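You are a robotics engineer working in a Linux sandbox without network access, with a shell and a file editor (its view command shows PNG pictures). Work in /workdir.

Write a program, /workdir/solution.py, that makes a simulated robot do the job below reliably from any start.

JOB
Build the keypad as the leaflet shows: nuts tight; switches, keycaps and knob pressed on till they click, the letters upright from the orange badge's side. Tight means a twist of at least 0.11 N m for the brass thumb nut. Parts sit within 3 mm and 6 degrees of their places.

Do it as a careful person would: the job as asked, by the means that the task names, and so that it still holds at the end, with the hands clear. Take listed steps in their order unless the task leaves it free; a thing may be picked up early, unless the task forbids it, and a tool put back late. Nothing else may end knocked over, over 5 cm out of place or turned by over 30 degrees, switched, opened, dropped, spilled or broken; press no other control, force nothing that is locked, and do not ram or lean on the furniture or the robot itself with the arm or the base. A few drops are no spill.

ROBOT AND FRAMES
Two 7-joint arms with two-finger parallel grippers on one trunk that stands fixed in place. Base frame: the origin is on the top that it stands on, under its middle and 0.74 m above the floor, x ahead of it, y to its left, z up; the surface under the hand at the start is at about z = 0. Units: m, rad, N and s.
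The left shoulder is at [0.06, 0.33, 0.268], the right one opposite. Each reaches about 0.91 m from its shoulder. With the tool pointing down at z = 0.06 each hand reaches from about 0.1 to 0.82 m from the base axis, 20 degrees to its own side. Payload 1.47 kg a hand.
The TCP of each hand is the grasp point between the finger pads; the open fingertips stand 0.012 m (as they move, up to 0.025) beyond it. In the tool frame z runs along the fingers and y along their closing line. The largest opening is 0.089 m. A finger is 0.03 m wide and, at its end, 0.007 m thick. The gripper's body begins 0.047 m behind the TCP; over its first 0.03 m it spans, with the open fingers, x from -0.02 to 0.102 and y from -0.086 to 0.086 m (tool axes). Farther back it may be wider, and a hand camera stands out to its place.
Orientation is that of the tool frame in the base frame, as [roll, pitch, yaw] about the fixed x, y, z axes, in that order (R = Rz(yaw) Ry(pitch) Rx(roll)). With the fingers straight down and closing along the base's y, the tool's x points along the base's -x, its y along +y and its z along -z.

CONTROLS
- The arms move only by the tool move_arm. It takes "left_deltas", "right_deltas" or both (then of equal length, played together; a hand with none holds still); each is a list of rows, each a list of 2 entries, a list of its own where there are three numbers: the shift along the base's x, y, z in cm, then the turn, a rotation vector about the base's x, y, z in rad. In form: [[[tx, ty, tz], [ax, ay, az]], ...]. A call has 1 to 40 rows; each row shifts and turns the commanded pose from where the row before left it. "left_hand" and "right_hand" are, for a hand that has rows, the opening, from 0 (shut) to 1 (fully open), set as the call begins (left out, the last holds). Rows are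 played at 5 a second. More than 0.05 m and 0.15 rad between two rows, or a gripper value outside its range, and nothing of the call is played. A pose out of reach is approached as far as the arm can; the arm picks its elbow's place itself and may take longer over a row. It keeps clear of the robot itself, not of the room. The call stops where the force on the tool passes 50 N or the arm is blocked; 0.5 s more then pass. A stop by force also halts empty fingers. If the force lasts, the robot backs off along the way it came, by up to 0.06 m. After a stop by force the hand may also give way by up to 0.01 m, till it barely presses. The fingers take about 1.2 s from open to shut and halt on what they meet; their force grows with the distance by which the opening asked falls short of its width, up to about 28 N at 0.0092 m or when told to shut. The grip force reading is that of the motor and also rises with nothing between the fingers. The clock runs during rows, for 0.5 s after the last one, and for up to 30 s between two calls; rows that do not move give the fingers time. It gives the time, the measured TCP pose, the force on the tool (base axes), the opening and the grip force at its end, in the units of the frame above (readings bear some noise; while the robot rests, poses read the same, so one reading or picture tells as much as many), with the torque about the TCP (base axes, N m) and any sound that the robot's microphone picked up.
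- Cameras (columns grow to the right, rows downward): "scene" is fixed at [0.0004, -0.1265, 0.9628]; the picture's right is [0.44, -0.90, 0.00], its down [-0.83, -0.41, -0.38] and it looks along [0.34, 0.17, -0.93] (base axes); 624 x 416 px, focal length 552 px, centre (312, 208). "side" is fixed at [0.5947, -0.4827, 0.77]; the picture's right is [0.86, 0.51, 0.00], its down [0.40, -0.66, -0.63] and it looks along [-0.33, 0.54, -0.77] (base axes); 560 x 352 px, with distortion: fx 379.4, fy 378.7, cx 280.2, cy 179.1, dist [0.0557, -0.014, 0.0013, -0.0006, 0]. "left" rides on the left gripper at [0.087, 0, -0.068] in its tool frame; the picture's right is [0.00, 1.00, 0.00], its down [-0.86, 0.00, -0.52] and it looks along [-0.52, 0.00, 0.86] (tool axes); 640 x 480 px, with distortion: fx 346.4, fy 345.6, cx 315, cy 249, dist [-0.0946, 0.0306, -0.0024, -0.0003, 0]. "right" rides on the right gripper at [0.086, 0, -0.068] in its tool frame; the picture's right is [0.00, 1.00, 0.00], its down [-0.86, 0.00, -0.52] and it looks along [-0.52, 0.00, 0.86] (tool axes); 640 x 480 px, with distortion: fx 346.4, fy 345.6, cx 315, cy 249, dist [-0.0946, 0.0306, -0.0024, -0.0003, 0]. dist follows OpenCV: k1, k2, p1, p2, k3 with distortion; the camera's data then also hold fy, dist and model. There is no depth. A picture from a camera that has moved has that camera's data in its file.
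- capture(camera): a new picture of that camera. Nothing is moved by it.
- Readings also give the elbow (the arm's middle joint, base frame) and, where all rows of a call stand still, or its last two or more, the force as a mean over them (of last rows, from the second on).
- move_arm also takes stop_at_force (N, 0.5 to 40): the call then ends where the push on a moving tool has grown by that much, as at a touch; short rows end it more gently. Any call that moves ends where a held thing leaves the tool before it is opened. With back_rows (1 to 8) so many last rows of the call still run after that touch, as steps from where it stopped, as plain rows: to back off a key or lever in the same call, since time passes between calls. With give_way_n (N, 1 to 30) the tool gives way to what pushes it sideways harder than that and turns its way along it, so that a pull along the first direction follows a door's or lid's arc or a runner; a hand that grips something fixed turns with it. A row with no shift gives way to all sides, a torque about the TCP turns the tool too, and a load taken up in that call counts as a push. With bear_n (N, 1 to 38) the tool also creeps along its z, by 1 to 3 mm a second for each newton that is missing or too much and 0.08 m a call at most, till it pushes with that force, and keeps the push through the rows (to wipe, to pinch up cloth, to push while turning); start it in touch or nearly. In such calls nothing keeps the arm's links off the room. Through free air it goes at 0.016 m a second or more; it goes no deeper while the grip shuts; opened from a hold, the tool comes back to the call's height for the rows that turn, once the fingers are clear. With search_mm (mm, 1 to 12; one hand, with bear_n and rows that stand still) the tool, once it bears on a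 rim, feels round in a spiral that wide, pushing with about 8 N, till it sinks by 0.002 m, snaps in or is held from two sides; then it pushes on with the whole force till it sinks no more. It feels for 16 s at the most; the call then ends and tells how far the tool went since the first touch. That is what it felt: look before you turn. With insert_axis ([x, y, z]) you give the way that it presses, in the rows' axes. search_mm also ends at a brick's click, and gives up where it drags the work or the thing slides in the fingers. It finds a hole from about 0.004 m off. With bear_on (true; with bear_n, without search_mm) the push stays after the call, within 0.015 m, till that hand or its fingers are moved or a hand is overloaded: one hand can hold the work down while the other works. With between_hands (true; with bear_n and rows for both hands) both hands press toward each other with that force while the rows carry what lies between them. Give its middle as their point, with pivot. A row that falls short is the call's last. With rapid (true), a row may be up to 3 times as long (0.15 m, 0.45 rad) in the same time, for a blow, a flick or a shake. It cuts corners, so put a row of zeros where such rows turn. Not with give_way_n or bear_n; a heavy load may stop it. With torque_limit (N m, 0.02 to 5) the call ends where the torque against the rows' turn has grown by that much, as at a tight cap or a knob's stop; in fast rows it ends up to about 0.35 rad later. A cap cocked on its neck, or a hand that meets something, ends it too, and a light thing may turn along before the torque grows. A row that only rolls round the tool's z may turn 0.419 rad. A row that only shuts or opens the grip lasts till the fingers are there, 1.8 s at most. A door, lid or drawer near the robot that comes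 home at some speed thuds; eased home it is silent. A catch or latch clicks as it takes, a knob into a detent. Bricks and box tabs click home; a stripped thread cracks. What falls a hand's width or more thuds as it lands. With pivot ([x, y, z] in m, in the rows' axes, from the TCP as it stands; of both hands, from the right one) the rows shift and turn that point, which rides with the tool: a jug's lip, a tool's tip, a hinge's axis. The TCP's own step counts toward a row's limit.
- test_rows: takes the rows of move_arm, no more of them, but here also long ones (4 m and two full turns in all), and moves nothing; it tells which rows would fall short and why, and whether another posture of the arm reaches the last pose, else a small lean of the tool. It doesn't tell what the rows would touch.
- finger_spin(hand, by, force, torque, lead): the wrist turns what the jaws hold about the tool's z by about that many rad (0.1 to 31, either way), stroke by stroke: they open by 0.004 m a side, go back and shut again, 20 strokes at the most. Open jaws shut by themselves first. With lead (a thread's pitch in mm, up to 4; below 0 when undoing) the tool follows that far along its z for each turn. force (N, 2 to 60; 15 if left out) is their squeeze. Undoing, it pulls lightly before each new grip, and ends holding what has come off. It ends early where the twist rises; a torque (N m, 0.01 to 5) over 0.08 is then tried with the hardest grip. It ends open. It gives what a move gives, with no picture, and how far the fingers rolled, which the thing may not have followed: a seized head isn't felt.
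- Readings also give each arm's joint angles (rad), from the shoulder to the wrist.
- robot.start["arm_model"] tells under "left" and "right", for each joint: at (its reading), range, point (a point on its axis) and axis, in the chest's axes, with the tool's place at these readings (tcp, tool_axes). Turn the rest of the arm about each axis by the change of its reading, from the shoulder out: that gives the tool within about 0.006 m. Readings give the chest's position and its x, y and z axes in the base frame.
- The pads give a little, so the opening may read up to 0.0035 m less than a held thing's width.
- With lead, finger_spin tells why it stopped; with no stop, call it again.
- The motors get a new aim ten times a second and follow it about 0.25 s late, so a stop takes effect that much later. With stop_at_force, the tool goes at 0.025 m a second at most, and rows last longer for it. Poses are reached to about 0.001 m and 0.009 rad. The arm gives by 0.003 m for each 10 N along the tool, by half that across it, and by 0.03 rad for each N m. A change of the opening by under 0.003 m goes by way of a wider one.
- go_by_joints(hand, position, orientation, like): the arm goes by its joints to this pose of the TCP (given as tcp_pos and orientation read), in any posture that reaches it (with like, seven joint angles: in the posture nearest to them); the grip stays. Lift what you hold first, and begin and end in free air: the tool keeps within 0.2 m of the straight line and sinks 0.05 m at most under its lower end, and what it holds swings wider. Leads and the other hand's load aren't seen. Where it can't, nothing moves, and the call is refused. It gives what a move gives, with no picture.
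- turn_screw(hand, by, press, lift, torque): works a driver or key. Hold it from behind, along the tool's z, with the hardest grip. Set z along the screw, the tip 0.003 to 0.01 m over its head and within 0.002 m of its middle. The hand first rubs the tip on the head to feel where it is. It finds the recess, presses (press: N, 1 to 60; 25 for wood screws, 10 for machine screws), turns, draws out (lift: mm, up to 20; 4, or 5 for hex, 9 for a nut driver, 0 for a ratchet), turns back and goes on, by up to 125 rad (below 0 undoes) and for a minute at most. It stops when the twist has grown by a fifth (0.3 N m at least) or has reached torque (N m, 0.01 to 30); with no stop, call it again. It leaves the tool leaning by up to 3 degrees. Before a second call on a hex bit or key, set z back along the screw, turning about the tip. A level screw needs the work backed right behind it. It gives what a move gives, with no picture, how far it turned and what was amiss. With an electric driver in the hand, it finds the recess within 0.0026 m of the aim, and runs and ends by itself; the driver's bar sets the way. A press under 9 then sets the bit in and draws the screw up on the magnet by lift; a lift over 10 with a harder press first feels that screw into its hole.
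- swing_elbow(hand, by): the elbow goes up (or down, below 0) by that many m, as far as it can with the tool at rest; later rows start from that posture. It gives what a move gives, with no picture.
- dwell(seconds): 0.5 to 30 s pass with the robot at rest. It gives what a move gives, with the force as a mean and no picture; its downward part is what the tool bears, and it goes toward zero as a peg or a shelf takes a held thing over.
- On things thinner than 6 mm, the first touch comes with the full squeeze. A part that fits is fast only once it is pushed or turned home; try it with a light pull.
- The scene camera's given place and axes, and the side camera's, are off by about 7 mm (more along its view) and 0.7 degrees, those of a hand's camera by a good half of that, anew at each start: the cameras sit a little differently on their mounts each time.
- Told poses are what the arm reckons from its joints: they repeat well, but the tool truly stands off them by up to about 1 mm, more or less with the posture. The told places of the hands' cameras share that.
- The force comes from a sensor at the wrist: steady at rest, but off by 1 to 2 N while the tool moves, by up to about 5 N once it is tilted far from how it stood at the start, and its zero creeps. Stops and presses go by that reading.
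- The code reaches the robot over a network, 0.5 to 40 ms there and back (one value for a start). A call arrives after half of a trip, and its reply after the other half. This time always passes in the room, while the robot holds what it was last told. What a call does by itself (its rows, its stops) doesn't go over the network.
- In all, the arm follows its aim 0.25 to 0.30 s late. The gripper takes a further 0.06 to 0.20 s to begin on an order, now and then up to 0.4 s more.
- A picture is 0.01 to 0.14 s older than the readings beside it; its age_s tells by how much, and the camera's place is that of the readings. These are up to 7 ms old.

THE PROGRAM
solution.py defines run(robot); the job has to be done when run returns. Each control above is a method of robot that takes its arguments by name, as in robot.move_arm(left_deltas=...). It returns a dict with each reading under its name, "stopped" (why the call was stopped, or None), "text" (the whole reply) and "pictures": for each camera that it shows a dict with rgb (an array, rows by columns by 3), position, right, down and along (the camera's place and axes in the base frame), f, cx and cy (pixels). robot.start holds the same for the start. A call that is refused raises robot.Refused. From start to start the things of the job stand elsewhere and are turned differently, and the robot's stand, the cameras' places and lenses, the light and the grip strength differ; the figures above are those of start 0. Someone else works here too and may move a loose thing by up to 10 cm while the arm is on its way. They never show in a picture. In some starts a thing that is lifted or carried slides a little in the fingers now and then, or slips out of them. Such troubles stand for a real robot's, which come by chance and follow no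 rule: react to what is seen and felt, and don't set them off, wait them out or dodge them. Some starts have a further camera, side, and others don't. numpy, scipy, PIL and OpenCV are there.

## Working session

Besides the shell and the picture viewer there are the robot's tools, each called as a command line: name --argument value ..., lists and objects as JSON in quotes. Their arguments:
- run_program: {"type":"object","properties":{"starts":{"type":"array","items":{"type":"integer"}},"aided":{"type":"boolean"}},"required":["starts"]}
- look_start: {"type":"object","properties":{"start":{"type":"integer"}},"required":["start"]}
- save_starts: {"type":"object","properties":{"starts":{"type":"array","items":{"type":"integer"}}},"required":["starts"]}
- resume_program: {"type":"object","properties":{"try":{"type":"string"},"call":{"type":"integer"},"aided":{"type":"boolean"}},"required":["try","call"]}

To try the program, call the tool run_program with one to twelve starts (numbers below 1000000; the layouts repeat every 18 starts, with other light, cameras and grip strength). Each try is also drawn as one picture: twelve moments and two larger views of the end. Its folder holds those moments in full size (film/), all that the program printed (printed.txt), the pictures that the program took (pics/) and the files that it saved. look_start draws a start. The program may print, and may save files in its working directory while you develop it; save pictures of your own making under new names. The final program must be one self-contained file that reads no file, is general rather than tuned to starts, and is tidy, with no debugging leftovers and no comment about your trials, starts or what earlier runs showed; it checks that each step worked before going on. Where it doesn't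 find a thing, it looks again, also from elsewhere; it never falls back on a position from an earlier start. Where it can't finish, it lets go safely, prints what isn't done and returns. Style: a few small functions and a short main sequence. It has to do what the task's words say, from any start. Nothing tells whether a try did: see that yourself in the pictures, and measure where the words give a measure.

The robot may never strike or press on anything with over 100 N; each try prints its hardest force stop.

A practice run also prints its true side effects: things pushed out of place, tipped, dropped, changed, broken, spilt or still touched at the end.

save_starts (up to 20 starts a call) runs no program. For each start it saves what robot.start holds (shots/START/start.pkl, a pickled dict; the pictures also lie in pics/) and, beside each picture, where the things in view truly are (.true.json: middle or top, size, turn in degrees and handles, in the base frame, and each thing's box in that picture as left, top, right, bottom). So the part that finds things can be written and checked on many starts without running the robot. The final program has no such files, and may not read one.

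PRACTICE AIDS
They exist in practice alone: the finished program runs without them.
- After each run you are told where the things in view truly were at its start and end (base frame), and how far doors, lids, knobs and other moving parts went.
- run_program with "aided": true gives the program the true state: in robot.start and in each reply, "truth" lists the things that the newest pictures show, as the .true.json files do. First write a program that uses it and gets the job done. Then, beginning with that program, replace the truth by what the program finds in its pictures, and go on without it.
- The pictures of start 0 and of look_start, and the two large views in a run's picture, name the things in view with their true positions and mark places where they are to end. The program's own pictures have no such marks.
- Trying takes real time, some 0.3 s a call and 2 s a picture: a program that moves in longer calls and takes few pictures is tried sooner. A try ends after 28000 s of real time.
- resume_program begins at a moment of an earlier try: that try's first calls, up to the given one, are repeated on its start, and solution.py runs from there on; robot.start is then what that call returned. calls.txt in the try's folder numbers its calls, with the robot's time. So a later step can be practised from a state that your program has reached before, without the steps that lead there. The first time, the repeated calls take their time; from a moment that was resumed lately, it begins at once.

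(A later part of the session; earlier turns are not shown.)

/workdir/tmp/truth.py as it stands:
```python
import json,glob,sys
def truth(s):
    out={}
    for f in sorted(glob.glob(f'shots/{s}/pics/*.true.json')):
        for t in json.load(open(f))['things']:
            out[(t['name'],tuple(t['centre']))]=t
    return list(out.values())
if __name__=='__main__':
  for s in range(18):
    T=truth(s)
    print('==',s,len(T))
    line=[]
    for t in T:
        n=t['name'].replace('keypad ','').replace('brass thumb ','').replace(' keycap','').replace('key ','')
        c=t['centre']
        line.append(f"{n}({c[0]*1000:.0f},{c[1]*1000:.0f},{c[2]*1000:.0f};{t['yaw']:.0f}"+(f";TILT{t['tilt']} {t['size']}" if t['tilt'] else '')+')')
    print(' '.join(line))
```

```bash
cd /workdir; cat dev/p2_view.py dev/p3_room.py
```

```text
# ---------------------------------------------------------------- pictures

MAT, WOOD = (4.55, -0.38, 0.075), (4.85, 0.61, 0.1)


def sample(image, uv, how=cv2.INTER_LINEAR):
    """The image's values at pixel places of any shape."""
    flat = np.asarray(uv, np.float32).reshape(-1, 2)
    block = np.resize(flat, (len(flat) // 512 + 1, 512, 2))
    values = cv2.remap(image, block, None, how, borderMode=cv2.BORDER_REPLICATE)
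    return values.reshape(-1, *image.shape[2:])[:len(flat)].reshape(*np.shape(uv)[:-1], *image.shape[2:])


def even_tones(rgb):
    """Log brightness, warmth and greenness, with the light evened out by way of the mat and the wood in view."""
    tones = np.log(rgb + 6) @ np.float32([[1 / 3, 1, -0.5], [1 / 3, 0, 1], [1 / 3, -1, -0.5]])
    light = 0
    for tone in (MAT, WOOD):
        off = tones[::4, ::4] - np.float32(tone)
        light += np.dstack([off, np.ones_like(off[..., 0])]) * np.exp(-((off / [0.9, 0.2, 0.06]) ** 4).sum(2, keepdims=True))
    light = cv2.GaussianBlur(light, (0, 0), 3) + 0.05 * cv2.GaussianBlur(light, (0, 0), 12) + 0.005 * light.mean((0, 1))
    return tones - cv2.resize(np.float32(light[..., :3] / (light[..., 3:] + 1e-9)), rgb.shape[1::-1])


class View:
    """A hand camera's picture, with the pose of the tool that carried the camera."""

    def __init__(self, picture, tool, mount, width):
        self.rgb = picture['rgb'].astype(np.float32)
        self.tones = even_tones(self.rgb)
        self.focal = np.array([picture['f'], picture.get('fy', picture['f'])])
        self.centre = np.array([picture['cx'], picture['cy']])
        self.dist = np.array(picture.get('dist', np.zeros(5)))
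        self.tool, self.camera, self.width = tool, tool @ mount, width
        self.eye = self.camera[:3, 3]
        self.blockers = [(tool @ F, FINGER + [LINKAGE]) for F in finger_poses(width)]

    def project(self, points):
        q = (points - self.eye) @ self.camera[:3, :3]
        x, y = (np.clip(q[..., k] / np.maximum(q[..., 2], 1e-3), -1.6, 1.6) for k in (0, 1))
        k1, k2, p1, p2, k3 = self.dist
        r2 = x * x + y * y
        gain = 1 + r2 * (k1 + r2 * (k2 + r2 * k3))
        return np.stack([x * gain + 2 * p1 * x * y + p2 * (r2 + 2 * x * x),
                         y * gain + p1 * (r2 + 2 * y * y) + 2 * p2 * x * y], -1) * self.focal + self.centre

    def shows(self, uv, border=5):
        return ((uv > border) & (uv < np.array(self.rgb.shape[1::-1]) - 1 - border)).all(-1)

    def edge_points(self, shape, T, step, blockers):
        """The shape's visible edge points in its own frame, with their pixels and normals there."""
        eye, found = apply(inv(T), self.eye), []
        for solid in shape:
            points, along = solid.edges(eye, step)
            seen = np.ones(len(points), bool)
            for other in shape:
                if other is not solid:
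                    seen &= ~other.hides(eye, points)
            found.append(np.c_[points, along][seen])
        found = np.vstack(found)
        for B, solids in blockers:
            for solid in solids:
                found = found[~solid.hides(apply(inv(B), self.eye), apply(inv(B) @ T, found[:, :3]), 0.7 * MM)]
        uv = self.project(apply(T, found[:, :3]))
        run = unit(self.project(apply(T, found[:, :3] + 0.1 * MM * found[:, 3:])) - uv)
        seen = self.shows(uv)
        return found[seen, :3], uv[seen], np.c_[run[:, 1], -run[:, 0]][seen]

    def nearest_edges(self, uv, normal, radius):
        """The shift along each normal to the picture's edge there, and that edge's strength."""
        steps = np.arange(-radius - 1, radius + 1.1, 0.5)
        line = uv[:, None] + steps[:, None] * normal[:, None]
        across = np.c_[-normal[:, 1], normal[:, 0]][:, None]
        profile = sum(sample(self.rgb, line + k * across, cv2.INTER_CUBIC) for k in (-1, 0, 1)) / 3
        slope = np.linalg.norm(profile[:, 2:] - profile[:, :-2], axis=2)
        slope /= np.sqrt(profile[:, 1:-1].mean((1, 2)) / 80 + 0.1)[:, None]
        before, peak, after, steps = slope[:, :-2], slope[:, 1:-1], slope[:, 2:], steps[2:-2]
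        merit = np.sqrt(peak) * (peak >= before) * (peak > after) * np.exp(-(steps / radius) ** 2)
        best = np.arange(len(uv)), merit.argmax(1)
        bend = np.minimum(before[best] - 2 * peak[best] + after[best], -1e-6)
        shift = steps[best[1]] + np.clip(0.25 * (before[best] - after[best]) / bend, -0.5, 0.5)
        return shift, peak[best] * (merit[best] > 0)


def edge_equations(view, shape, T, radius, step, blockers, frame):
    """Rows that tie a small motion of the frame (on which the shape rides) to the picture's edges."""
    points, uv, normal = view.edge_points(shape, T, step, blockers)
    shift, strength = view.nearest_edges(uv, normal, radius)
    points = apply(inv(frame) @ T, points)
    rate = np.stack([((view.project(apply(frame, points + 1e-5 * e)) - uv) * normal).sum(1) / 1e-5 for e in (X, Y, Z)], 1)
    return np.c_[rate, np.cross(points, rate)], shift, np.clip(strength / 12, 0, 1) ** 2, uv, normal


def robust_step(J, shift, weight, radius, slack, moved):
    """The motion that best explains the shifts, held back by the slack around the first guess."""
    stiffness, step = 1 / np.square(slack), np.zeros(len(slack))
    for scale in (1.0, 0.6, 0.4, 0.3, 0.25, 0.25):
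        w = weight / (1 + ((shift - J @ step) / (scale * radius)) ** 2) ** 2 / (0.5 * radius) ** 2
        step = np.linalg.solve(J.T @ (J * w[:, None]) + np.diag(stiffness), J.T @ (w * shift) - stiffness * moved)
    return step


def fit_edges(views, shape, T, slack, radii=(5, 4, 3, 2, 2), step=1 * MM, blockers=()):
    """Refines a pose on the pictures' edges. Returns it and the share of its edges that were found."""
    moved, share = np.zeros(6), 0.0
    for radius in radii:
        rows = [edge_equations(v, shape, T, radius, step, v.blockers + list(blockers), T)[:3] for v in views]
        J, shift, weight = (np.concatenate(a) for a in zip(*rows))
        if len(shift) < 12:
            return T, 0.0
        change = robust_step(J, shift, weight, radius, slack, moved)
        T, moved = T @ pose(change[:3], change[3:]), moved + change
        share = np.mean(weight * (np.abs(shift - J @ change) < 0.9))
    return T, share


def fit_mount(shots, mount):
    """Finds where the camera truly sits on the hand from the outlines of the hand's own fingers.
    Shots are (picture, opening). Returns the mount and the median miss in pixels."""
    slack, moved = [4 * MM] * 3 + [0.005] * 3, np.zeros(6)
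    for radius in (30, 24, 18, 12, 8, 5, 3, 2, 2, 2):
        rows = []
        for picture, width in shots:
            view = View(picture, np.eye(4), mount, width)
            view.rgb = np.clip(view.rgb, 0, 255)
            for F in finger_poses(width):
                J, shift, weight, uv, normal = edge_equations(view, FINGER, F, radius, 1.5 * MM, [], mount)
                shift, weight = finger_outline(view, F, uv, normal, radius)
                rows.append((J, shift, weight))
        J, shift, weight = (np.concatenate(a) for a in zip(*rows))
        change = robust_step(-J, shift, weight, radius, slack, moved)
        mount, moved = mount @ pose(change[:3], change[3:]), moved + change
    return mount, np.median(np.abs(shift + J @ change)[weight > 0.5]), (weight > 0.5).sum()


def finger_outline(view, F, uv, normal, radius):
    """Like nearest_edges, but only for the finger's outline: steps from dark to bright."""
    mask = np.zeros(view.rgb.shape[:2], np.float32)
    for solid in FINGER:
        cv2.fillConvexPoly(mask, cv2.convexHull(view.project(apply(F, solid.corners)).round().astype(np.int32)), 1)
    outward = sample(mask, uv - 2.5 * normal) - sample(mask, uv + 2.5 * normal)
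    steps = np.arange(-radius - 3, radius + 3.1, 0.5)
    sign = np.where(outward < 0, -1, 1)
    grey = sample(view.rgb, uv[:, None] + steps[:, None] * (sign[:, None] * normal)[:, None], cv2.INTER_CUBIC).mean(2)
    inside, outside, rise = grey[:, :-12], grey[:, 12:], grey[:, 7:-5] - grey[:, 5:-7]
    merit = rise / (inside + 20) * (outside > 1.5 * inside + 8)
    best = np.clip(merit.argmax(1), 1, merit.shape[1] - 2)
    i = np.arange(len(uv))
    best = np.clip(best + np.stack([rise[i, best + k] for k in (-1, 0, 1)]).argmax(0) - 1, 1, merit.shape[1] - 2)
    before, peak, after = (rise[i, best + k] for k in (-1, 0, 1))
    shift = steps[6:-6][best] + np.clip(0.25 * (before - after) / np.minimum(before - 2 * peak + after, -1e-6), -0.5, 0.5)
    return sign * shift, (np.abs(outward) > 0.9) * (merit[i, best] > 0.1) * 1.0


# ------------------------------------------------------------------ the room

class Thing:
    """A part or a piece of the room, and where it was last seen."""

    def __init__(self, kind, T, shape=None):
        self.kind, self.pose, self.shape = kind, T, shape or SHAPES[kind]
        self.bodies = [solid for solid in self.shape if solid.half.min() > 0.1 * MM]
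        corners = np.vstack([solid.corners for solid in self.bodies])
        self.middle, self.half = (corners.max(0) + corners.min(0)) / 2, (corners.max(0) - corners.min(0)) / 2
        self.skin = np.vstack([corners] + [solid.surface(self.half.max() / 8)[0] for solid in self.bodies])
        self.grip, self.fitted = None, False

    @property
    def centre(self):
        return apply(self.pose, self.middle)


class Room:
    """All that the arms have to keep clear of."""

    def __init__(self):
        self.trunk = Thing('trunk', pose(), TRUNK)
        self.things = [self.trunk]

    def clearance(self, spheres, ignore=(), within=12 * MM):
        """The least gap between each stack of balls and the room, as far as it is under the reach given."""
        points, radii = spheres[..., :3], spheres[..., 3]
        gap = np.minimum.reduce([points[..., 2], 0.6 - np.abs(points[..., 1]), 0.64 - points[..., 0], radii + within]) - radii
        for thing in self.things:
            if thing not in ignore:
                reach = np.abs(thing.pose[:3, :3]) @ thing.half + within
                near = np.logical_and.reduce([np.abs(points[..., k] - thing.centre[k]) < reach[k] + radii for k in range(3)])
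                if near.any():
                    local, r = apply(inv(thing.pose), points[near]), radii[near]
                    gap[near] = np.minimum.reduce([gap[near]] + [s.distance(local, r + within) - r for s in thing.bodies])
        return gap.min(-1, initial=within)

    def hidden(self, eyes, point):
        """From which of the eyes something tall stands before the point."""
        rays = point + np.linspace(0.25, 1, 12)[:, None] * (eyes - point)[:, None]
        return self.clearance(balls(rays, 9 * MM)) < 0
```

```bash
cd /workdir; cat dev/p4_arm.py; for f in mk.sh spy.py e1.py fake.py load.py lab.py o.sh; do echo "#### $f"; cat dev/$f; done
```

```text
# ------------------------------------------------------------------ arms

class Arm:
    """The kinematics of one arm, for a whole stack of postures at once."""

    def __init__(self, start, side):
        model, chest = start['arm_model'][side], np.array(start['chest position'])
        self.at, self.range = np.array(model['at']), np.array(model['range'])
        self.points, self.axes = model['point'] + chest, unit(np.array(model['axis']))
        self.tool = with_axes(model['tcp'] + chest, model['tool_axes'])

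    def place(self, q):
        """The tool's pose, a point on each joint's axis and that axis."""
        T, points, axes = np.tile(np.eye(4), (len(q), 1, 1)), [], []
        for point, axis, angle in zip(self.points, self.axes, (q - self.at).T):
            points.append(apply(T, point))
            axes.append(T[:, :3, :3] @ axis)
            T = T @ pose(point) @ about(axis, angle) @ pose(-point)
        return T @ self.tool, np.stack(points, 1), np.stack(axes, 1)

    def solve(self, T, swivel=0.0):
        """Postures with the elbow up for these tool poses, and how far each is from a joint's limit."""
        out = T[:, :3, 3] - 0.2 * T[:, :3, 2] - self.points[0]
        q = np.tile([0, 0, swivel, 2.0, 0, 1.14, 0], (len(T), 1))
        q[:, 0] = self.axes[0, 2] * np.arctan2(out[:, 1], out[:, 0])
        now, _, axes = self.place(q)
        q[:, 6] = np.arctan2((np.cross(now[:, :3, 0], T[:, :3, 0]) * axes[:, 6]).sum(1), (now * T)[:, :3, 0].sum(1))
        for _ in range(14):
            now, points, axes = self.place(q)
            error = np.c_[T[:, :3, 3] - now[:, :3, 3], 0.3 * turn_between(now, T)]
            J = np.concatenate([np.cross(axes, now[:, None, :3, 3] - points), 0.3 * axes], 2)
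            J[:, 2] = 0
            step = (J @ np.linalg.solve(J.swapaxes(1, 2) @ J + 1e-4 * np.eye(6), error[..., None]))[..., 0]
            q = q + step / np.maximum(1, np.abs(step).max(1, keepdims=True) / 0.5)
        q[:, [0, 4, 6]] = (q[:, [0, 4, 6]] + np.pi) % (2 * np.pi) - np.pi
        spare = np.minimum(q - self.range[:, 0], self.range[:, 1] - q).min(1)
        return q, np.where(norm(error, axis=1) < MM, spare, -1)

    def balls(self, q):
        """Balls over the elbow, the forearm and the wrist."""
        points = self.place(q)[1]
        forearm = points[:, 3:4] + np.linspace(0, 1, 5)[:, None] * (points[:, 5:6] - points[:, 3:4])
        return balls(forearm, [0.105, 0.08, 0.065, 0.06, 0.06])


# Where the camera is meant to sit on the hand, the postures' margin, and a row that stands still.
MOUNT = with_axes([86.6 * MM, 0, -67.7 * MM], [[0, 1, 0], [-0.856, 0, -0.517], [-0.517, 0, 0.856]])
SPARE, STILL = 0.025, [[0, 0, 0], [0, 0, 0]]


def hand_pose(at, yaw=0.0, lean=0.0):
    """Fingers down; at yaw 0 the camera is on the robot's side, and a lean above 0 raises it."""
    return pose(at) @ about(Z, yaw) @ DOWN @ about(Y, lean)


class Hand:
    """One arm with its gripper and camera."""

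    def __init__(self, robot, side, room):
        self.robot, self.side, self.room, self.arm = robot, side, room, Arm(robot.start, side)
        self.sign = 1 if side == 'left' else -1
        self.reply, self.mount, self.load, self.other, self.parked = robot.start, MOUNT, None, None, False
        self.aim = self.tool

    def read(self, name):
        return np.array(self.reply[f'{self.side}_{name}'])

    @property
    def tool(self):
        return pose(self.read('tcp_pos'), Rotation.from_euler('xyz', self.read('orientation')).as_rotvec())

    @property
    def width(self):
        return float(self.read('width'))

    def look(self):
        return View(self.robot.capture(camera=self.side)['pictures'][self.side], self.tool, self.mount, self.width)

    def line(self, T, step=25 * MM, **options):
        """Moves straight to the pose. Tells whether it got there."""
        shift, turn = T[:3, 3] - self.aim[:3, 3], turn_between(self.aim, T)
        count = int(np.clip(np.ceil(max(norm(shift) / step, norm(turn) / 0.14)), 1, 40))
        rows = [[(100 * shift / count).tolist(), (turn / count).tolist()]] * count
        self.reply = self.robot.move_arm(**{self.side + '_deltas': rows}, **options)
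        arrived = not self.reply['stopped'] and 'out of reach' not in self.reply['text']
        self.aim, self.parked = T if arrived and 'search_mm' not in options else self.tool, False
        return arrived

    def grip(self, width):
        self.line(self.aim, **{self.side + '_hand': float(np.clip(width / OPEN, 0, 1))})

    def balls(self, width=None):
        """The hand with what it holds, in the tool frame."""
        own = hand_balls(self.width if width is None else width)
        return np.vstack([own, balls(apply(self.load.grip, self.load.skin), 0)]) if self.load else own

    def clearance(self, q, T, width=None, margin=0.0, ignore=()):
        """The least gap between the room and this arm, for each of its postures."""
        own = self.balls(width)
        hand = self.room.clearance(balls(apply(T, own[:, :3]), np.maximum(own[:, 3], margin)), (self.load, *ignore))
        return np.minimum(hand, self.room.clearance(self.arm.balls(q), (self.load, self.room.trunk)))

    def ways(self, goal):
        """Ways from here to a posture that keep clear of the room, the shortest first."""
        start = self.read('joint angles')
        home = self.arm.solve(hand_pose([[0.3, 0.17 * self.sign, 0.2]], np.pi))[0][0]
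        middle = (start + goal) / 2
        at_start, at_goal = np.r_[home[:6], start[6]], np.r_[home[:6], goal[6]]
        ways = [[goal]] + [[np.r_[(middle + share * (home - middle))[:6], roll], goal]
                           for share in (0.4, 1) for roll in (middle[6], start[6], goal[6])] + [[at_start, at_goal, goal]]
        for way in ways:
            q = np.vstack([np.linspace(a, b, int(np.abs(b - a).max() / 0.06) + 3)[1:-1] for a, b in zip([start] + way, way)])
            q = q[np.minimum(np.abs(q - start).max(1), np.abs(q - goal).max(1)) > 0.05]
            if not len(q) or self.clearance(q, self.arm.place(q)[0], margin=10 * MM).min() > 0:
                yield way

    def travel(self, T, q):
        """Goes through free air to the pose, in that posture. Tells whether it got there."""
        if self.other.mount is not MOUNT and not self.other.parked:
            self.other.park()
        for way in self.ways(q):
            try:
                for posture, stop in zip(way, [*self.arm.place(np.array(way))[0][:-1], T]):
                    self.reply = self.robot.go_by_joints(
                        hand=self.side, position=stop[:3, 3].tolist(), like=posture.tolist(),
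                        orientation=Rotation.from_matrix(stop[:3, :3]).as_euler('xyz').tolist())
                    self.aim, self.parked = stop, False
            except self.robot.Refused:
                return False
            if not self.reply['stopped']:
                return True
            self.aim = self.tool
            return False
        return False

    def go(self, poses, costs=0.0, tries=8):
        """Travels to the best of the poses that can be reached, and gives its index."""
        q, spare = self.arm.solve(poses)
        costs = costs + 0.1 * norm(q - self.read('joint angles'), axis=1)
        good = np.flatnonzero(spare > SPARE)
        good = good[np.argsort(costs[good])][:150]
        good = good[self.clearance(q[good], poses[good], margin=10 * MM) > 0]
        for i in good[:tries]:
            if self.travel(poses[i], q[i]):
                return i
        raise Trouble(f'the {self.side} arm finds no way to where it is needed')

    def park(self):
        self.parked = True
        self.go(hand_pose([0.27, 0.44 * self.sign, 0.27], turns(8)))
        self.parked = True

    def look_at(self, point, shun=(), distance=0.13):
        """A close picture of the point, if possible from another side than the eyes to be shunned."""
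        yaw, lean, ray, extra = grid(turns(12), np.array([0, -20, 20, 35]) * DEG, np.array([28, 42]) * DEG, [0, 0.04, 0.1]).T
        sight = np.c_[-np.sin(ray), 0 * ray, np.cos(ray)] * (distance + extra)[:, None]
        poses = hand_pose(point, yaw, lean) @ pose(-sight - self.mount[:3, 3])
        eyes = apply(poses, self.mount[:3, 3])
        rays = unit(eyes - point)
        costs = 12 * extra + np.abs(lean) + 3 * np.abs(np.arccos(rays[:, 2]) - 28 * DEG) + 9 * self.room.hidden(eyes, point)
        for eye in shun:
            costs += 4 * np.maximum(0.8 - norm(rays - unit(eye - point), axis=1), 0)
        self.go(poses, costs)
        return self.look()
#### mk.sh
#!/bin/bash
cd /workdir; cat dev/p[0-9]_*.py > solution.py; for f in "$@"; do cat dev/$f.py >> solution.py; done; python3 -m py_compile solution.py; wc -l solution.py
#### spy.py


import pickle, sys, time
np.set_printoptions(precision=1, suppress=True, linewidth=200)
def ps(T): return f'{T[:3,3]*1e3} {np.degrees(Rotation.from_matrix(T[:3,:3]).as_euler("xyz"))}'
class Spy:
    def __init__(s, robot):
        s.r, s.start, s.Refused, s.n, s.log, s.truth, s.t0 = robot, robot.start, robot.Refused, 0, [], None, time.time()
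        sys.stdout = open('out.txt', 'w', buffering=1); s.file = open('log.pkl', 'wb'); s.pics = 0
    def __getattr__(s, name):
        def call(**kw):
            s.n += 1; t = time.time()
            h = kw.get('hand') or kw.get('camera') or ('left' if 'left_deltas' in kw else 'right')
            brief = {k: (round(v, 3) if isinstance(v, float) else v) for k, v in kw.items() if k not in ('hand', 'camera', 'position', 'orientation', 'like') and 'deltas' not in k}
            try: r = getattr(s.r, name)(**kw)
            except s.Refused as e:
                print(f'  #{s.n} {name} {h[0]} REFUSED', np.array(kw.get('position', [0]))*1e3, np.array(kw.get('like',[0])).round(2).tolist(), str(e)[:150]); raise
            if r.get('truth'): s.truth = r['truth']
            if name == 'capture': s.last_pic = r['pictures'][h]; return r
            if name == 'test_rows': print(f'  #{s.n} test', r['text'][:300].replace('\n', ' | ')); return r
            extra = [l[:110] for l in r['text'].split('\n') if not l.startswith(('left_', 'right_', 'chest', 'time', 'stopped', 'left joints', 'right joints'))]
            T = pose(r[h + '_tcp_pos'], Rotation.from_euler('xyz', r[h + '_orientation']).as_rotvec())
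            print(f'  #{s.n} {name[:2]} {h[0]} {T[:3,3]*1e3} yaw {np.degrees(np.arctan2(T[1,1],T[0,1]))-90:.0f} lean {np.degrees(np.arcsin(T[2,0])):.0f} {brief or ""} F{np.array(r[h+"_force"])} Tz {r[h+"_ft_torque"][2]} w {r[h+"_width"]*1e3:.1f}',
                  f'q {np.array(r[h+"_joint angles"]).round(2).tolist()} el {r[h+"_elbow"][1]:.2f} t {r["time_s"]:.0f}/{time.time()-s.t0:.0f}/{time.process_time():.0f}', (r['stopped'] or '')[:60], extra or '')
            return r
        return call
_look = Hand.look
def look(self):
    v = _look(self); s = self.robot; p = dict(s.last_pic); p['rgb'] = cv2.imencode('.png', p['rgb'])[1]; v.number = s.pics; s.pics += 1
    pickle.dump(dict(pic=p, cam=self.side, tool=v.tool, mount=self.mount, width=self.width, truth=s.truth, call=s.n, tag=getattr(s, 'tag', '')), s.file); s.file.flush()
    print(f'  #{s.n} picture {v.number}')
    return v
Hand.look = look
#### e1.py
def run(robot):
    robot = Spy(robot); room = Room()
    hands = [Hand(robot, s, room) for s in ('left', 'right')]
    hands[0].other, hands[1].other = hands[1], hands[0]
    T0 = robot.start['truth']
    for h in hands:
        h.line(hand_pose([0.3, 0.3 * h.sign, 0.3]), 0.04)
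    for h in hands: h.parked=True
    for h in hands: h.park()
    for h in hands:
        for n,(x, y, yaw) in enumerate(((0.3, 0.09, 0), (0.3, 0.3, 20), (0.28, 0.36, 180), (0.23, 0.1, 180))):
            h.go(hand_pose([[x, y * h.sign, 0.27]], yaw * DEG * h.sign))
            if n == 0:
                shots = []
                for w in (0.022, 0.05, OPEN):
                    h.grip(w); robot.tag = 'finger'; v = h.look(); shots.append((robot.last_pic, h.width))
                h.mount, miss, cnt = fit_mount(shots, MOUNT); print('mount', (inv(MOUNT) @ h.mount)[:3, 3] * 1e3, round(miss, 2), cnt)
            robot.tag = 'survey'; h.look()
            T0 = T0 + [t for t in robot.truth if not any(u['name'] == t['name'] and np.allclose(u['centre'], t['centre'], atol=0.004) for u in T0)]
    foam = [t for t in T0 if 'foam' in t['name']][0]['centre']
    board = pose([foam[0] - 0.09, foam[1] - 0.07, 0], -90 * DEG * Z)
    room.things += [Thing('board', board), Thing('leaflet', board @ pose([-0.04, 0.14, 0]), [Solid('paper', ring(0, 520, 200, at=(0, 97)), ring(262, 520, 3, at=(0, 149)))])]
    for t in sorted(T0, key=lambda t: -t['centre'][1]):
        print('PART', t['name'], t['centre'], t['yaw'], t['tilt'])
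        c = np.array(t['centre']); h = hands[int(c[1] < 0)]; robot.tag = t; eyes = []
        try:
            for k in range(2):
                eyes.append(h.look_at(c, eyes, 0.13 if max(t['size']) < 0.05 else 0.2).eye)
        except Trouble as e: print('TROUBLE', e)
    for h in hands: h.park()
#### fake.py
import pickle, numpy as np, sys, os
sys.path.insert(0,'/workdir'); os.chdir('/workdir/tmp')
import solution as S
from scipy.spatial.transform import Rotation
import json,glob
class Fake:
    class Refused(Exception): pass
    def __init__(s,n):
        s.start=pickle.load(open(f'/workdir/shots/{n}/start.pkl','rb')); s.st=dict(s.start); s.st['text']=''; s.st['stopped']=None
        j=json.load(open(glob.glob(f'/workdir/shots/{n}/**/*scene*.true.json',recursive=True)[0])); s.start['truth']=s.st['truth']=j if isinstance(j,list) else j['things']
    def capture(s,camera): return dict(pictures={camera:s.start['pictures'][camera]},truth=s.start['truth'])
    def move_arm(s,**k): return dict(s.st)
    def go_by_joints(s,hand,position,orientation,like):
        s.st[hand+'_tcp_pos']=position; s.st[hand+'_orientation']=orientation; s.st[hand+'_joint angles']=like; return dict(s.st)
S.run(Fake(int(sys.argv[1])))
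#### load.py
import sys, pickle, glob, time, json, os
for f in sorted(glob.glob('/workdir/dev/p[0-9]_*.py')): exec(compile(open(f).read(),f,'exec'))
np.set_printoptions(precision=3, suppress=True, linewidth=200)
def told_cam(p): return with_axes(p['position'],[p['right'],p['down'],p['along']])
def told_tool(r,h): return pose(r[h+'_tcp_pos'],Rotation.from_euler('xyz',r[h+'_orientation']).as_rotvec())
def overlay(v,items,box=None,k=3,step=1.5*MM):
    """items: (shape,T)"""
    uv=np.vstack([v.edge_points(s,T,step,[])[1] for s,T in items]+[np.zeros((0,2))])
    if box is None: box=(0,0,640,480)
    elif np.isscalar(box): c=(uv.max(0)+uv.min(0))/2 if len(uv) else np.array([320,240]); box=(c[0]-box,c[1]-box,c[0]+box,c[1]+box)
    x0,y0=int(box[0]),int(box[1]); w,h=int(round(box[2]-box[0])),int(round(box[3]-box[1]))
    im=cv2.warpAffine(v.rgb[:,:,::-1].astype(np.uint8),np.array([[k,0,-k*x0+(k-1)/2],[0,k,-k*y0+(k-1)/2]],float),(k*w,k*h),flags=cv2.INTER_CUBIC)
    for u in uv: cv2.circle(im,tuple(np.round((k*(u-[x0,y0])+(k-1)/2)*16).astype(int)),12,(255,0,255),-1,cv2.LINE_AA,4)
    return im
def sheet(ims,cols,path='/workdir/tmp/a.png'):
    h=max(i.shape[0] for i in ims); w=max(i.shape[1] for i in ims)
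    out=np.zeros((-(-len(ims)//cols)*h,cols*w,3),np.uint8)
    for n,i in enumerate(ims): out[n//cols*h:n//cols*h+i.shape[0],n%cols*w:n%cols*w+i.shape[1]]=i
    cv2.imwrite(path,out)
def text(im,s,y=12):
    im=np.ascontiguousarray(im); cv2.putText(im,s,(2,y),0,0.42,(0,0,0),3); cv2.putText(im,s,(2,y),0,0.42,(255,255,255),1); return im
def read_log(run):
    out=[]
    with open(glob.glob(f'/workdir/runs/{run}/log.pkl')[0],'rb') as f:
        while True:
            try: out.append(pickle.load(f))
            except Exception: return out
def view_of(l):
    p=dict(l['pic']); p['rgb']=cv2.imdecode(p['rgb'],1); return View(p,l['tool'],l['mount'],l['width'])
def ps(T): return f'{(T[:3,3]*1e3).round(1)} {np.degrees(Rotation.from_matrix(T[:3,:3]).as_euler("xyz")).round(1)}'
def rectify(v,F,a,b,k=2.0,ticks=20,gamma=0.7):
    """plane x-y of frame F; a,b ranges in mm; a runs right, b runs up"""
    A=np.arange(a[0],a[1],1/k); B=np.arange(b[1],b[0],-1/k)
    P=np.stack([*np.meshgrid(A,B),np.zeros((len(B),len(A)))],-1)*MM
    uv=v.project(apply(F,P)).astype(np.float32)
    im=cv2.remap(np.uint8(255*(v.rgb[:,:,::-1]/255)**gamma),uv,None,cv2.INTER_CUBIC)
    if ticks:
        o=im.copy()
        for x in range(-1000,1000,ticks):
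            if a[0]<=x<a[1]: cv2.line(o,(int((x-a[0])*k),0),(int((x-a[0])*k),len(B)),(255,0,255),1); cv2.putText(im,str(x),(int((x-a[0])*k)+1,10),0,0.3,(0,0,255)); cv2.putText(o,str(x),(int((x-a[0])*k)+1,10),0,0.3,(0,0,255))
            if b[0]<=x<b[1]: cv2.line(o,(0,int((b[1]-x)*k)),(len(A),int((b[1]-x)*k)),(255,0,255),1); cv2.putText(im,str(x),(1,int((b[1]-x)*k)-1),0,0.3,(0,0,255)); cv2.putText(o,str(x),(1,int((b[1]-x)*k)-1),0,0.3,(0,0,255))
        im=cv2.addWeighted(im,0.7,o,0.3,0)
    return im
#### lab.py
exec(open('/workdir/dev/load.py').read())
KIND={'keypad base':'base','foam strip':'foam','keypad circuit board':'circuit','switch plate':'plate','brass thumb nut':'nut','key switch':'switch','volume knob':'knob',**{c+' keycap':c for c in CAPS}}
def true_pose(t): return pose([*t['centre'][:2],t['foot_top_z'][0]],t['yaw']*DEG*Z)
def board_of(L):
    f=[t for l in L for t in (l['truth'] or []) if 'foam' in t['name']][0]['centre']
    return pose([f[0]-0.09,f[1]-0.07,0],-90*DEG*Z)
RUNS=[f'018_start{s}' for s in (19,21,25,26,29,30,34,35)]
#### o.sh
#!/bin/bash
cat $(ls -d /workdir/runs/$1 | head -1)/out.txt | sed 's/ q \[[^]]*\]//; s/; the commanded pose now lies.*tool got//' | cut -c1-${2:-400}
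```

```bash
cd /workdir; python3 tmp/truth.py | cut -c1-220 | head -330
```

```text
== 0 16
base(315,50,22;-90) foam strip(413,120,19;-90) circuit board(234,-191,18;1) switch plate(335,288,20;0) nut(419,-20,14;-96) nut(263,384,6;135) switch(234,54,16;123) switch(269,65,16;92) switch(261,-139,16;-160) switch(397
== 1 16
base(271,-22,22;-159) foam strip(413,120,19;-90) circuit board(413,-100,27;-90) switch plate(335,288,20;0) nut(147,194,6;110) nut(235,215,14;73) switch(180,274,7;159;TILT99 [0.016, 0.016, 0.016]) switch(135,81,8;-162) sw
== 2 16
base(315,50,22;-90) foam strip(413,120,19;-90) circuit board(347,-110,18;3) switch plate(335,288,20;0) nut(193,-87,8;-83;TILT50 [0.017, 0.017, 0.011]) nut(166,45,6;-21) switch(205,358,8;-32) switch(451,372,8;69) switch(2
== 3 16
base(295,-101,22;81) foam strip(413,-30,19;-90) circuit board(413,-250,27;-90) switch plate(335,138,20;0) nut(118,-30,6;66) nut(78,-22,6;117) switch(139,13,8;-91) switch(271,74,16;33) switch(474,195,8;-41) switch(217,-30
== 4 16
base(315,0,22;-90) foam strip(413,70,19;-90) circuit board(413,-150,27;-90) switch plate(335,238,20;0) nut(220,297,6;-108) nut(127,-110,6;77) switch(319,191,16;-125) switch(184,-157,8;-104) switch(176,126,8;19) switch(12
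== 5 16
base(100,-155,18;113;TILT4 [0.2, 0.052, 0.027]) foam strip(363,-30,19;-90) circuit board(291,-338,18;3) switch plate(285,138,20;0) nut(88,-24,6;95) nut(262,-15,14;-74) switch(142,52,12;137;TILT42 [0.016, 0.016, 0.016]) s
== 6 16
base(315,-50,22;-90) foam strip(413,20,19;-90) circuit board(281,-336,17;-40;TILT5 [0.196, 0.042, 0.02]) switch plate(335,188,20;0) nut(195,242,6;-123) nut(172,-54,6;-144) switch(271,74,16;144) switch(138,30,8;-9) switch
== 7 16
base(330,-57,22;-104) foam strip(413,20,19;-90) circuit board(413,-200,27;-90) switch plate(335,188,20;0) nut(137,-76,6;63) nut(154,138,6;-125) switch(167,-3,8;-83) switch(312,83,16;24) switch(179,164,7;-82;TILT127 [0.01
== 8 16
base(265,0,22;-90) foam strip(363,70,19;-90) circuit board(363,-150,27;-90) switch plate(285,238,20;0) nut(319,-18,14;-88) nut(183,-69,14;7) switch(139,-38,9;49;TILT12 [0.016, 0.016, 0.016]) switch(51,-161,8;-47) switch(
== 9 16
base(341,135,22;-97) foam strip(413,120,19;-90) circuit board(413,-100,27;-90) switch plate(335,288,20;0) nut(201,94,14;172) nut(234,-61,14;-126) switch(281,355,7;-36;TILT99 [0.016, 0.016, 0.016]) switch(278,224,16;-133)
== 10 16
base(271,-24,21;12;TILT1 [0.2, 0.052, 0.027]) foam strip(413,-30,19;-90) circuit board(234,-373,18;-145) switch plate(335,138,20;0) nut(176,161,6;-74) nut(67,81,6;-78) switch(360,191,9;63;TILT10 [0.016, 0.016, 0.016]) sw
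== 11 16
base(296,-101,22;88) foam strip(413,20,19;-90) circuit board(380,-248,23;-92;TILT14 [0.196, 0.042, 0.02]) switch plate(335,188,20;0) nut(363,-81,14;-14) nut(101,-21,6;79) switch(231,-160,16;37) switch(223,0,16;92) switch
== 12 16
base(265,0,22;-90) foam strip(363,70,19;-90) circuit board(317,-300,15;-166;TILT7 [0.196, 0.042, 0.02]) switch plate(285,238,20;0) nut(72,9,6;180) nut(387,-83,14;-103) switch(113,-29,8;142) switch(203,11,16;-61) switch(9
== 13 16
base(143,33,14;-86) foam strip(413,70,19;-90) circuit board(412,-267,20;-89;TILT6 [0.196, 0.042, 0.02]) switch plate(335,238,20;0) nut(293,102,14;-138) nut(277,334,6;134) switch(222,-26,16;-127) switch(350,-117,16;129) s
== 14 16
base(265,-132,22;-91) foam strip(363,70,19;-90) circuit board(363,-150,27;-90) switch plate(285,238,20;0) nut(162,260,14;170) nut(54,172,6;11) switch(213,-57,16;-180) switch(256,151,16;100) switch(111,-42,8;-101) switch(
== 15 16
base(315,0,22;-90) foam strip(413,70,19;-90) circuit board(333,-190,23;-1;TILT3 [0.196, 0.042, 0.02]) switch plate(335,238,20;0) nut(157,-143,6;116) nut(109,154,6;111) switch(366,-84,16;135) switch(248,-128,16;49) switch
== 16 16
base(315,-50,22;-90) foam strip(413,20,19;-90) circuit board(413,-200,27;-90) switch plate(335,188,20;0) nut(115,-12,6;108) nut(220,283,6;-96) switch(258,-9,16;19) switch(122,-155,8;-94) switch(352,-297,16;163) switch(36
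== 17 16
base(265,0,22;-90) foam strip(363,70,19;-90) circuit board(344,-134,26;-90;TILT25 [0.196, 0.042, 0.02]) switch plate(285,238,20;0) nut(156,357,6;138) nut(122,-7,6;6) switch(210,157,16;-94) switch(212,-56,16;-173) switch(
```

```bash
cd /workdir; cat old/m2.py; ls runs; nproc; free -m
```

```text
LEVELS={'foam':0.0117,'circuit board':0.0147,'plate':0.0163}; TOP=0.0213
def stack(level):
    s=list(SHAPES['base'])
    for k,z in LEVELS.items():
        if z<level-1e-4: s+=[Solid(o.paint,o.corners+[0,0,z]) for o in SHAPES[k]]
    return s
def resume(robot,start,run):
    st=pickle.load(open(f'/workdir/shots/{start}/start.pkl','rb'))
    robot.start['arm_model']=st['arm_model']; robot.start['chest position']=st['chest position']
    b=Dv(robot); b.mount=pickle.load(open(f'/workdir/runs/{run}/mount.pkl','rb'))
    return b
def exact(b,h,T,up=0.006,tol=0.25e-3,tries=4):
    aim=T.copy()
    for k in range(tries):
        b.line(h,aim); n=b.now(h)
        e=T[:3,3]-n[:3,3]; w=rotvec(T[:3,:3]@n[:3,:3].T)
        if np.hypot(*e[:2])<tol and abs(w[2])<0.005: break
        if k<tries-1:
            aim=pose(e*[0.7,0.7,0])@aim
            b.line(h,pose([0,0,up])@aim)
    return aim
def pick(b,h,key,T,w,tipz,yaws,squeeze=0.02):
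    sh=SHAPES[key]
    for yaw in yaws:
        G=T@pose([0,0,tipz+tip_reach(w)],yaw*Z)@pose(turn=DOWN)
        if b.travel(h,pose([0,0,0.06])@G): break
    b.grip(h,w+0.02)
    v=b.look(h,key); T,q=fit_edges([v],sh,T,[4*MM,4*MM,0.5*MM,0.004,0.004,0.1],(8,5,3,2,2),0.7*MM); print(key,ps(T),q); b.snap(key,v,[(sh,T)])
    T=upright(T); G=T@pose([0,0,tipz+tip_reach(w)],yaw*Z)@pose(turn=DOWN)
    b.grip(h,w+0.008)
    b.line(h,pose([0,0,0.015])@G); b.line(h,G,step=0.005,stop_at_force=4)
    b.grip(h,w-squeeze); b.by(h,[0,0,0]); H=inv(b.now(h))@T; print('H0',ps(H))
    b.by(h,[0,0,60])
    v=b.look(h,'held'); T,q=fit_edges([v],sh,v.tool@H,[2*MM,0.5*MM,1*MM,0.01,0.03,0.01],(6,4,3,2,2),0.7*MM); H=inv(v.tool)@T; print('held',ps(H),q); b.snap('held',v,[(sh,T)])
    return H
def over(b,h,key,H,B,place):
    sh=SHAPES[key]; st=stack(1)
    P=B@place@inv(H)
    b.travel(h,pose([0,0,0.05])@P)
    v=b.look(h,'over'); T,q=fit_edges([v],sh,v.tool@H,[2*MM,0.5*MM,1*MM,0.01,0.03,0.01],(4,3,2,2),0.7*MM); H=inv(v.tool)@T; print('held',ps(H),q)
    B,q=fit_edges([v],st,B,FLAT,(6,4,3,2,2),1.5*MM,[(T,sh)]); print('base',ps(B),q); b.snap('over',v,[(sh,T),(st,B)])
    return H,upright(B)
def at(x,y,z=0,yaw=0): return pose([x*MM,y*MM,z*MM],np.radians(yaw)*Z)
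def call(b,h,name,**kw):
    b.last=getattr(b.r,name)(**kw); b.show(h,name); b.goal[h]=b.now(h)
def tr(b,h,*names):
    l=b.cap(h); print('   TRUTH',[(t['name'][-6:],t['centre'],t['yaw'],t['tilt'],t['foot_top_z']) for t in l['truth'] if any(n in t['name'] for n in names) and abs(t['centre'][0]-0.315)<0.03 and abs(t['centre'][1])<0.11])
def roll(b,h,a,step,**kw):
    n=int(np.ceil(abs(a)/step)); R0=b.now(h)[:3,:3]
    b.last=b.r.move_arm(**{h+'_deltas':[[[0,0,0],[0,0,-a/n]]]*n},**kw); b.goal[h]=b.now(h)
    b.show(h,f'roll {a} {kw} went {-rotvec(b.now(h)[:3,:3]@R0.T)[2]:.3f}')
def pick2(b,h,key,T,w,tipz,turns,dx=0.0,squeeze=0.02,slack=4):
    """grasp closing along the part's y (turned by one of turns), offset dx along the part's x"""
    sh=SHAPES[key]; ok=False
    for turn,flip in turns:
        L=pose(turn=turn*Z)@pose([dx,0,tipz+tip_reach(w)],flip*np.pi*Z)@pose(turn=DOWN)
        if b.travel(h,pose([0,0,0.06])@T@L): ok=True; break
    assert ok
    b.grip(h,w+0.02)
    v=b.look(h,key); T,q=fit_edges([v],sh,T,[slack*MM,slack*MM,0.5*MM,0.004,0.004,0.1],(16,12,8,5,3,2,2)[0 if slack>4 else 2:],0.7*MM); print(key,ps(T),q); b.snap(key,v,[(sh,T)])
    T=upright(T); G=T@L
    b.grip(h,w+0.008)
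    b.line(h,pose([0,0,0.015])@G); b.line(h,G,step=0.005,stop_at_force=4)
    b.grip(h,w-squeeze); b.by(h,[0,0,0]); H=inv(b.now(h))@T@pose(turn=turn*Z); print('H0',ps(H))
    b.by(h,[0,0,60])
    v=b.look(h,'held'); T,q=fit_edges([v],sh,v.tool@H,[2*MM,1*MM,1*MM,0.01,0.03,0.01],(6,4,3,2,2),0.7*MM); H=inv(v.tool)@T; print('held',ps(H),q); b.snap('held',v,[(sh,T)])
    return H
def put(b,h,key,H,B,x,z0,z1,force):
    H,B=over(b,h,key,H,B,at(x,0,z0))
    aim=exact(b,h,B@at(x,0,z0)@inv(H),tries=2)
    v=b.look(h,'near'); b.snap('near',v,[(SHAPES[key],v.tool@H),(stack(1),B)])
    b.line(h,pose([0,0,(z1-z0)*MM-0.002])@aim,step=0.001,stop_at_force=4)
    print('z above base',(inv(B)@b.now(h)@H)[:3,3]*1e3); tr(b,h,key)
    for f in force:
        b.by(h,[0,0,0],tail=5,bear_n=f); b.goal[h]=b.now(h)
        print('z above base',(inv(B)@b.now(h)@H)[:3,3]*1e3); tr(b,h,key)
    v=b.look(h,'down'); b.snap('down',v,[(SHAPES[key],v.tool@H),(stack(1),B)])
    b.grip(h,b.last[h+'_width']+0.008); b.by(h,[0,0,60]); tr(b,h,key)
    v=b.look(h,'done'); b.snap('done',v,[(SHAPES[key],B@at(x,0,z1))])
    return B
def put2(b,h,key,H,B,x,z0,z1,force,yaw=0):
    H,B=over(b,h,key,H,B,at(x,0,z0,yaw))
    aim=exact(b,h,B@at(x,0,z0,yaw)@inv(H),tries=2)
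    v=b.look(h,'near'); b.snap('near',v,[(SHAPES[key],v.tool@H),(stack(1),B)])
    b.line(h,pose([0,0,(z1-z0)*MM-0.002])@aim,step=0.001,stop_at_force=3)
    print('z above base',(inv(B)@b.now(h)@H)[:3,3]*1e3); tr(b,h,key)
    for f in force:
        b.by(h,[0,0,-14],step=0.0005,stop_at_force=f)
        print('z above base',(inv(B)@b.now(h)@H)[:3,3]*1e3); tr(b,h,key)
    v=b.look(h,'down'); b.snap('down',v,[(SHAPES[key],v.tool@H),(stack(1),B)])
    b.grip(h,b.last[h+'_width']+0.008); b.by(h,[0,0,60]); tr(b,h,key)
    v=b.look(h,'done'); b.snap('done',v,[(SHAPES[key],B@at(x,0,z1))])
    return B
def put3(b,h,key,H,B,x,z0,off=(0,0),f0=12):
    H,B=over(b,h,key,H,B,at(x,0,z0))
    aim=exact(b,h,B@at(x+off[0],off[1],z0)@inv(H),tries=1)
    b.line(h,pose([0,0,-0.012])@aim,step=0.001,stop_at_force=3)
    print('z above base',(inv(B)@b.now(h)@H)[:3,3]*1e3); tr(b,h,'key')
    b.by(h,[0,0,0],tail=2,bear_n=f0,search_mm=3); b.goal[h]=b.now(h)
    print('z above base',(inv(B)@b.now(h)@H)[:3,3]*1e3); tr(b,h,'key')
    for f in (15,19):
        if 'heard' in b.last['text']: break
        b.by(h,[0,0,0],tail=5,bear_n=f); b.goal[h]=b.now(h); print('z above base',(inv(B)@b.now(h)@H)[:3,3]*1e3)
    b.grip(h,b.last[h+'_width']+0.008); b.by(h,[0,0,60]); b.goal[h]=b.now(h); tr(b,h,'key')
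    v=b.look(h,'done'); b.snap('done',v,[])
    return B
002_start0
003_start0
003_start16
004_start0
004_start17
005_start0
006_start0
006_start4
007_start4
008_start4
009_start4
010_start4
011_start4
012_start4
013_start4
014_start4
015_start4
016_start4
017_start12
018_start19
018_start20
018_start21
018_start23
018_start25
018_start26
018_start28
018_start29
018_start30
018_start33
018_start34
018_start35
2
               total        used        free      shared  buff/cache   available
Mem:            3984         341        3513          13         352        3643
Swap:              0           0           0
```

```bash
cd /workdir; python3 tmp/truth.py | sed 's/\[[^]]*\]//g; s/ keycap//g; s/switch plate([^)]*)//; s/foam strip([^)]*)//; s/switch/sw/g; s/circuit board/pcb/' | tr '\n' ' ' | sed 's/==/\n==/g'
```

```text
== 0 16 base(315,50,22;-90)  pcb(234,-191,18;1)  nut(419,-20,14;-96) nut(263,384,6;135) sw(234,54,16;123) sw(269,65,16;92) sw(261,-139,16;-160) sw(397,-170,16;176) sw(348,-81,16;-16) red(128,92,6;30) green(490,-207,6;161) yellow(168,17,6;-139) blue(237,-11,14;-90) white(210,-142,14;117) 
== 1 16 base(271,-22,22;-159)  pcb(413,-100,27;-90)  nut(147,194,6;110) nut(235,215,14;73) sw(180,274,7;159;TILT99 ) sw(135,81,8;-162) sw(151,352,8;106) sw(255,-300,8;19) sw(324,-159,16;18) red(193,-157,11;125;TILT27 ) green(259,77,14;-16) yellow(132,-190,6;-134) blue(256,-212,14;-123) white(294,-294,6;95) 
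== 2 16 base(315,50,22;-90)  pcb(347,-110,18;3)  nut(193,-87,8;-83;TILT50 ) nut(166,45,6;-21) sw(205,358,8;-32) sw(451,372,8;69) sw(256,-197,16;-149) sw(166,-243,8;25) sw(169,220,8;-117) red(150,-102,6;-124) green(271,-158,14;122) yellow(185,-9,6;106) blue(122,195,6;47) white(206,58,14;58) 
== 3 16 base(295,-101,22;81)  pcb(413,-250,27;-90)  nut(118,-30,6;66) nut(78,-22,6;117) sw(139,13,8;-91) sw(271,74,16;33) sw(474,195,8;-41) sw(217,-306,16;-161) sw(210,51,16;-117) red(368,-107,14;-165) green(208,-261,14;119) yellow(215,-116,14;142) blue(213,-183,14;-7) white(143,-201,6;-12) 
== 4 16 base(315,0,22;-90)  pcb(413,-150,27;-90)  nut(220,297,6;-108) nut(127,-110,6;77) sw(319,191,16;-125) sw(184,-157,8;-104) sw(176,126,8;19) sw(129,-192,8;20) sw(148,-233,8;-63) red(260,-317,6;102) green(130,-149,6;-35) yellow(278,-209,14;51) blue(429,-334,6;-99) white(295,-254,14;165) 
== 5 16 base(100,-155,18;113;TILT4 )  pcb(291,-338,18;3)  nut(88,-24,6;95) nut(262,-15,14;-74) sw(142,52,12;137;TILT42 ) sw(281,190,8;69) sw(302,-194,16;-106) sw(102,58,8;39) sw(266,-52,16;-59) red(149,-451,6;23) green(243,-90,14;43) yellow(282,-371,14;-19) blue(221,1,14;159) white(269,-141,14;-149) 
== 6 16 base(315,-50,22;-90)  pcb(281,-336,17;-40;TILT5 )  nut(195,242,6;-123) nut(172,-54,6;-144) sw(271,74,16;144) sw(138,30,8;-9) sw(77,93,8;-139) sw(213,-191,16;98) sw(189,-103,8;19) red(291,-216,14;-25) green(366,-119,14;-173) yellow(376,-166,14;-104) blue(123,-34,6;-104) white(232,-112,14;-171) 
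== 7 16 base(330,-57,22;-104)  pcb(413,-200,27;-90)  nut(137,-76,6;63) nut(154,138,6;-125) sw(167,-3,8;-83) sw(312,83,16;24) sw(179,164,7;-82;TILT127 ) sw(320,306,8;84) sw(127,-30,8;35) red(269,-314,14;-164) green(237,-136,14;16) yellow(202,-232,14;-10) blue(319,-351,6;-102) white(340,-254,14;130) 
== 8 16 base(265,0,22;-90)  pcb(363,-150,27;-90)  nut(319,-18,14;-88) nut(183,-69,14;7) sw(139,-38,9;49;TILT12 ) sw(51,-161,8;-47) sw(106,1,8;-48) sw(190,-134,16;132) sw(135,164,7;92;TILT99 ) red(202,75,14;16) green(161,-244,14;-163) yellow(74,-200,6;134) blue(305,-141,14;30) white(109,52,6;126) 
== 9 16 base(341,135,22;-97)  pcb(413,-100,27;-90)  nut(201,94,14;172) nut(234,-61,14;-126) sw(281,355,7;-36;TILT99 ) sw(278,224,16;-133) sw(331,-205,16;107) sw(88,96,8;79) sw(248,-186,16;-88) red(210,-104,14;54) green(157,245,6;-11) yellow(499,-217,6;-80) blue(346,-113,14;170) white(312,-258,6;67) 
== 10 16 base(271,-24,21;12;TILT1 )  pcb(234,-373,18;-145)  nut(176,161,6;-74) nut(67,81,6;-78) sw(360,191,9;63;TILT10 ) sw(213,-218,16;174) sw(409,275,8;40) sw(178,86,7;172;TILT99 ) sw(90,-21,8;-172) red(217,-437,6;111) green(463,-437,6;38) yellow(336,-151,14;-120) blue(365,-277,14;-175) white(140,-10,6;-158) 
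== 11 16 base(296,-101,22;88)  pcb(380,-248,23;-92;TILT14 )  nut(363,-81,14;-14) nut(101,-21,6;79) sw(231,-160,16;37) sw(223,0,16;92) sw(179,45,7;-1;TILT99 ) sw(212,-255,16;162) sw(154,-11,8;124) red(340,-344,6;-126) green(166,-132,6;19) yellow(233,-292,14;137) blue(290,-320,14;137) white(125,-142,6;-28) 
== 12 16 base(265,0,22;-90)  pcb(317,-300,15;-166;TILT7 )  nut(72,9,6;180) nut(387,-83,14;-103) sw(113,-29,8;142) sw(203,11,16;-61) sw(99,214,8;0) sw(126,-163,7;-81;TILT127 ) sw(311,-193,16;37) red(212,-191,14;-7) green(118,54,6;-70) yellow(292,-136,14;128) blue(70,-257,6;-113) white(119,102,6;-98) 
== 13 16 base(143,33,14;-86)  pcb(412,-267,20;-89;TILT6 )  nut(293,102,14;-138) nut(277,334,6;134) sw(222,-26,16;-127) sw(350,-117,16;129) sw(224,26,16;-101) sw(300,191,16;17) sw(138,-106,8;104) red(363,41,14;63) green(363,122,14;128) yellow(483,-239,6;77) blue(250,-309,6;-28) white(341,-46,14;75) 
== 14 16 base(265,-132,22;-91)  pcb(363,-150,27;-90)  nut(162,260,14;170) nut(54,172,6;11) sw(213,-57,16;-180) sw(256,151,16;100) sw(111,-42,8;-101) sw(117,12,8;-60) sw(173,195,16;18) red(107,-102,6;30) green(303,86,14;-84) yellow(439,-288,6;-139) blue(179,-215,14;-114) white(268,-327,6;36) 
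== 15 16 base(315,0,22;-90)  pcb(333,-190,23;-1;TILT3 )  nut(157,-143,6;116) nut(109,154,6;111) sw(366,-84,16;135) sw(248,-128,16;49) sw(284,-124,16;-157) sw(438,-51,16;59) sw(393,-257,16;21) red(124,63,6;-40) green(194,79,12;-149;TILT45 ) yellow(242,29,14;-54) blue(186,-83,6;168) white(321,-285,12;-34;TILT33 ) 
== 16 16 base(315,-50,22;-90)  pcb(413,-200,27;-90)  nut(115,-12,6;108) nut(220,283,6;-96) sw(258,-9,16;19) sw(122,-155,8;-94) sw(352,-297,16;163) sw(368,-43,16;30) sw(178,-326,7;-48;TILT99 ) red(140,-236,6;66) green(201,-183,14;-54) yellow(431,-366,6;72) blue(187,-85,6;44) white(241,-224,14;-141) 
== 17 16 base(265,0,22;-90)  pcb(344,-134,26;-90;TILT25 )  nut(156,357,6;138) nut(122,-7,6;6) sw(210,157,16;-94) sw(212,-56,16;-173) sw(169,-260,16;-18) sw(102,-95,8;60) sw(446,-236,8;67) red(356,-356,6;57) green(207,42,14;49) yellow(60,-117,6;-41) blue(144,123,12;-122;TILT30 ) white(391,-311,6;-71;TILT180 ) 
```

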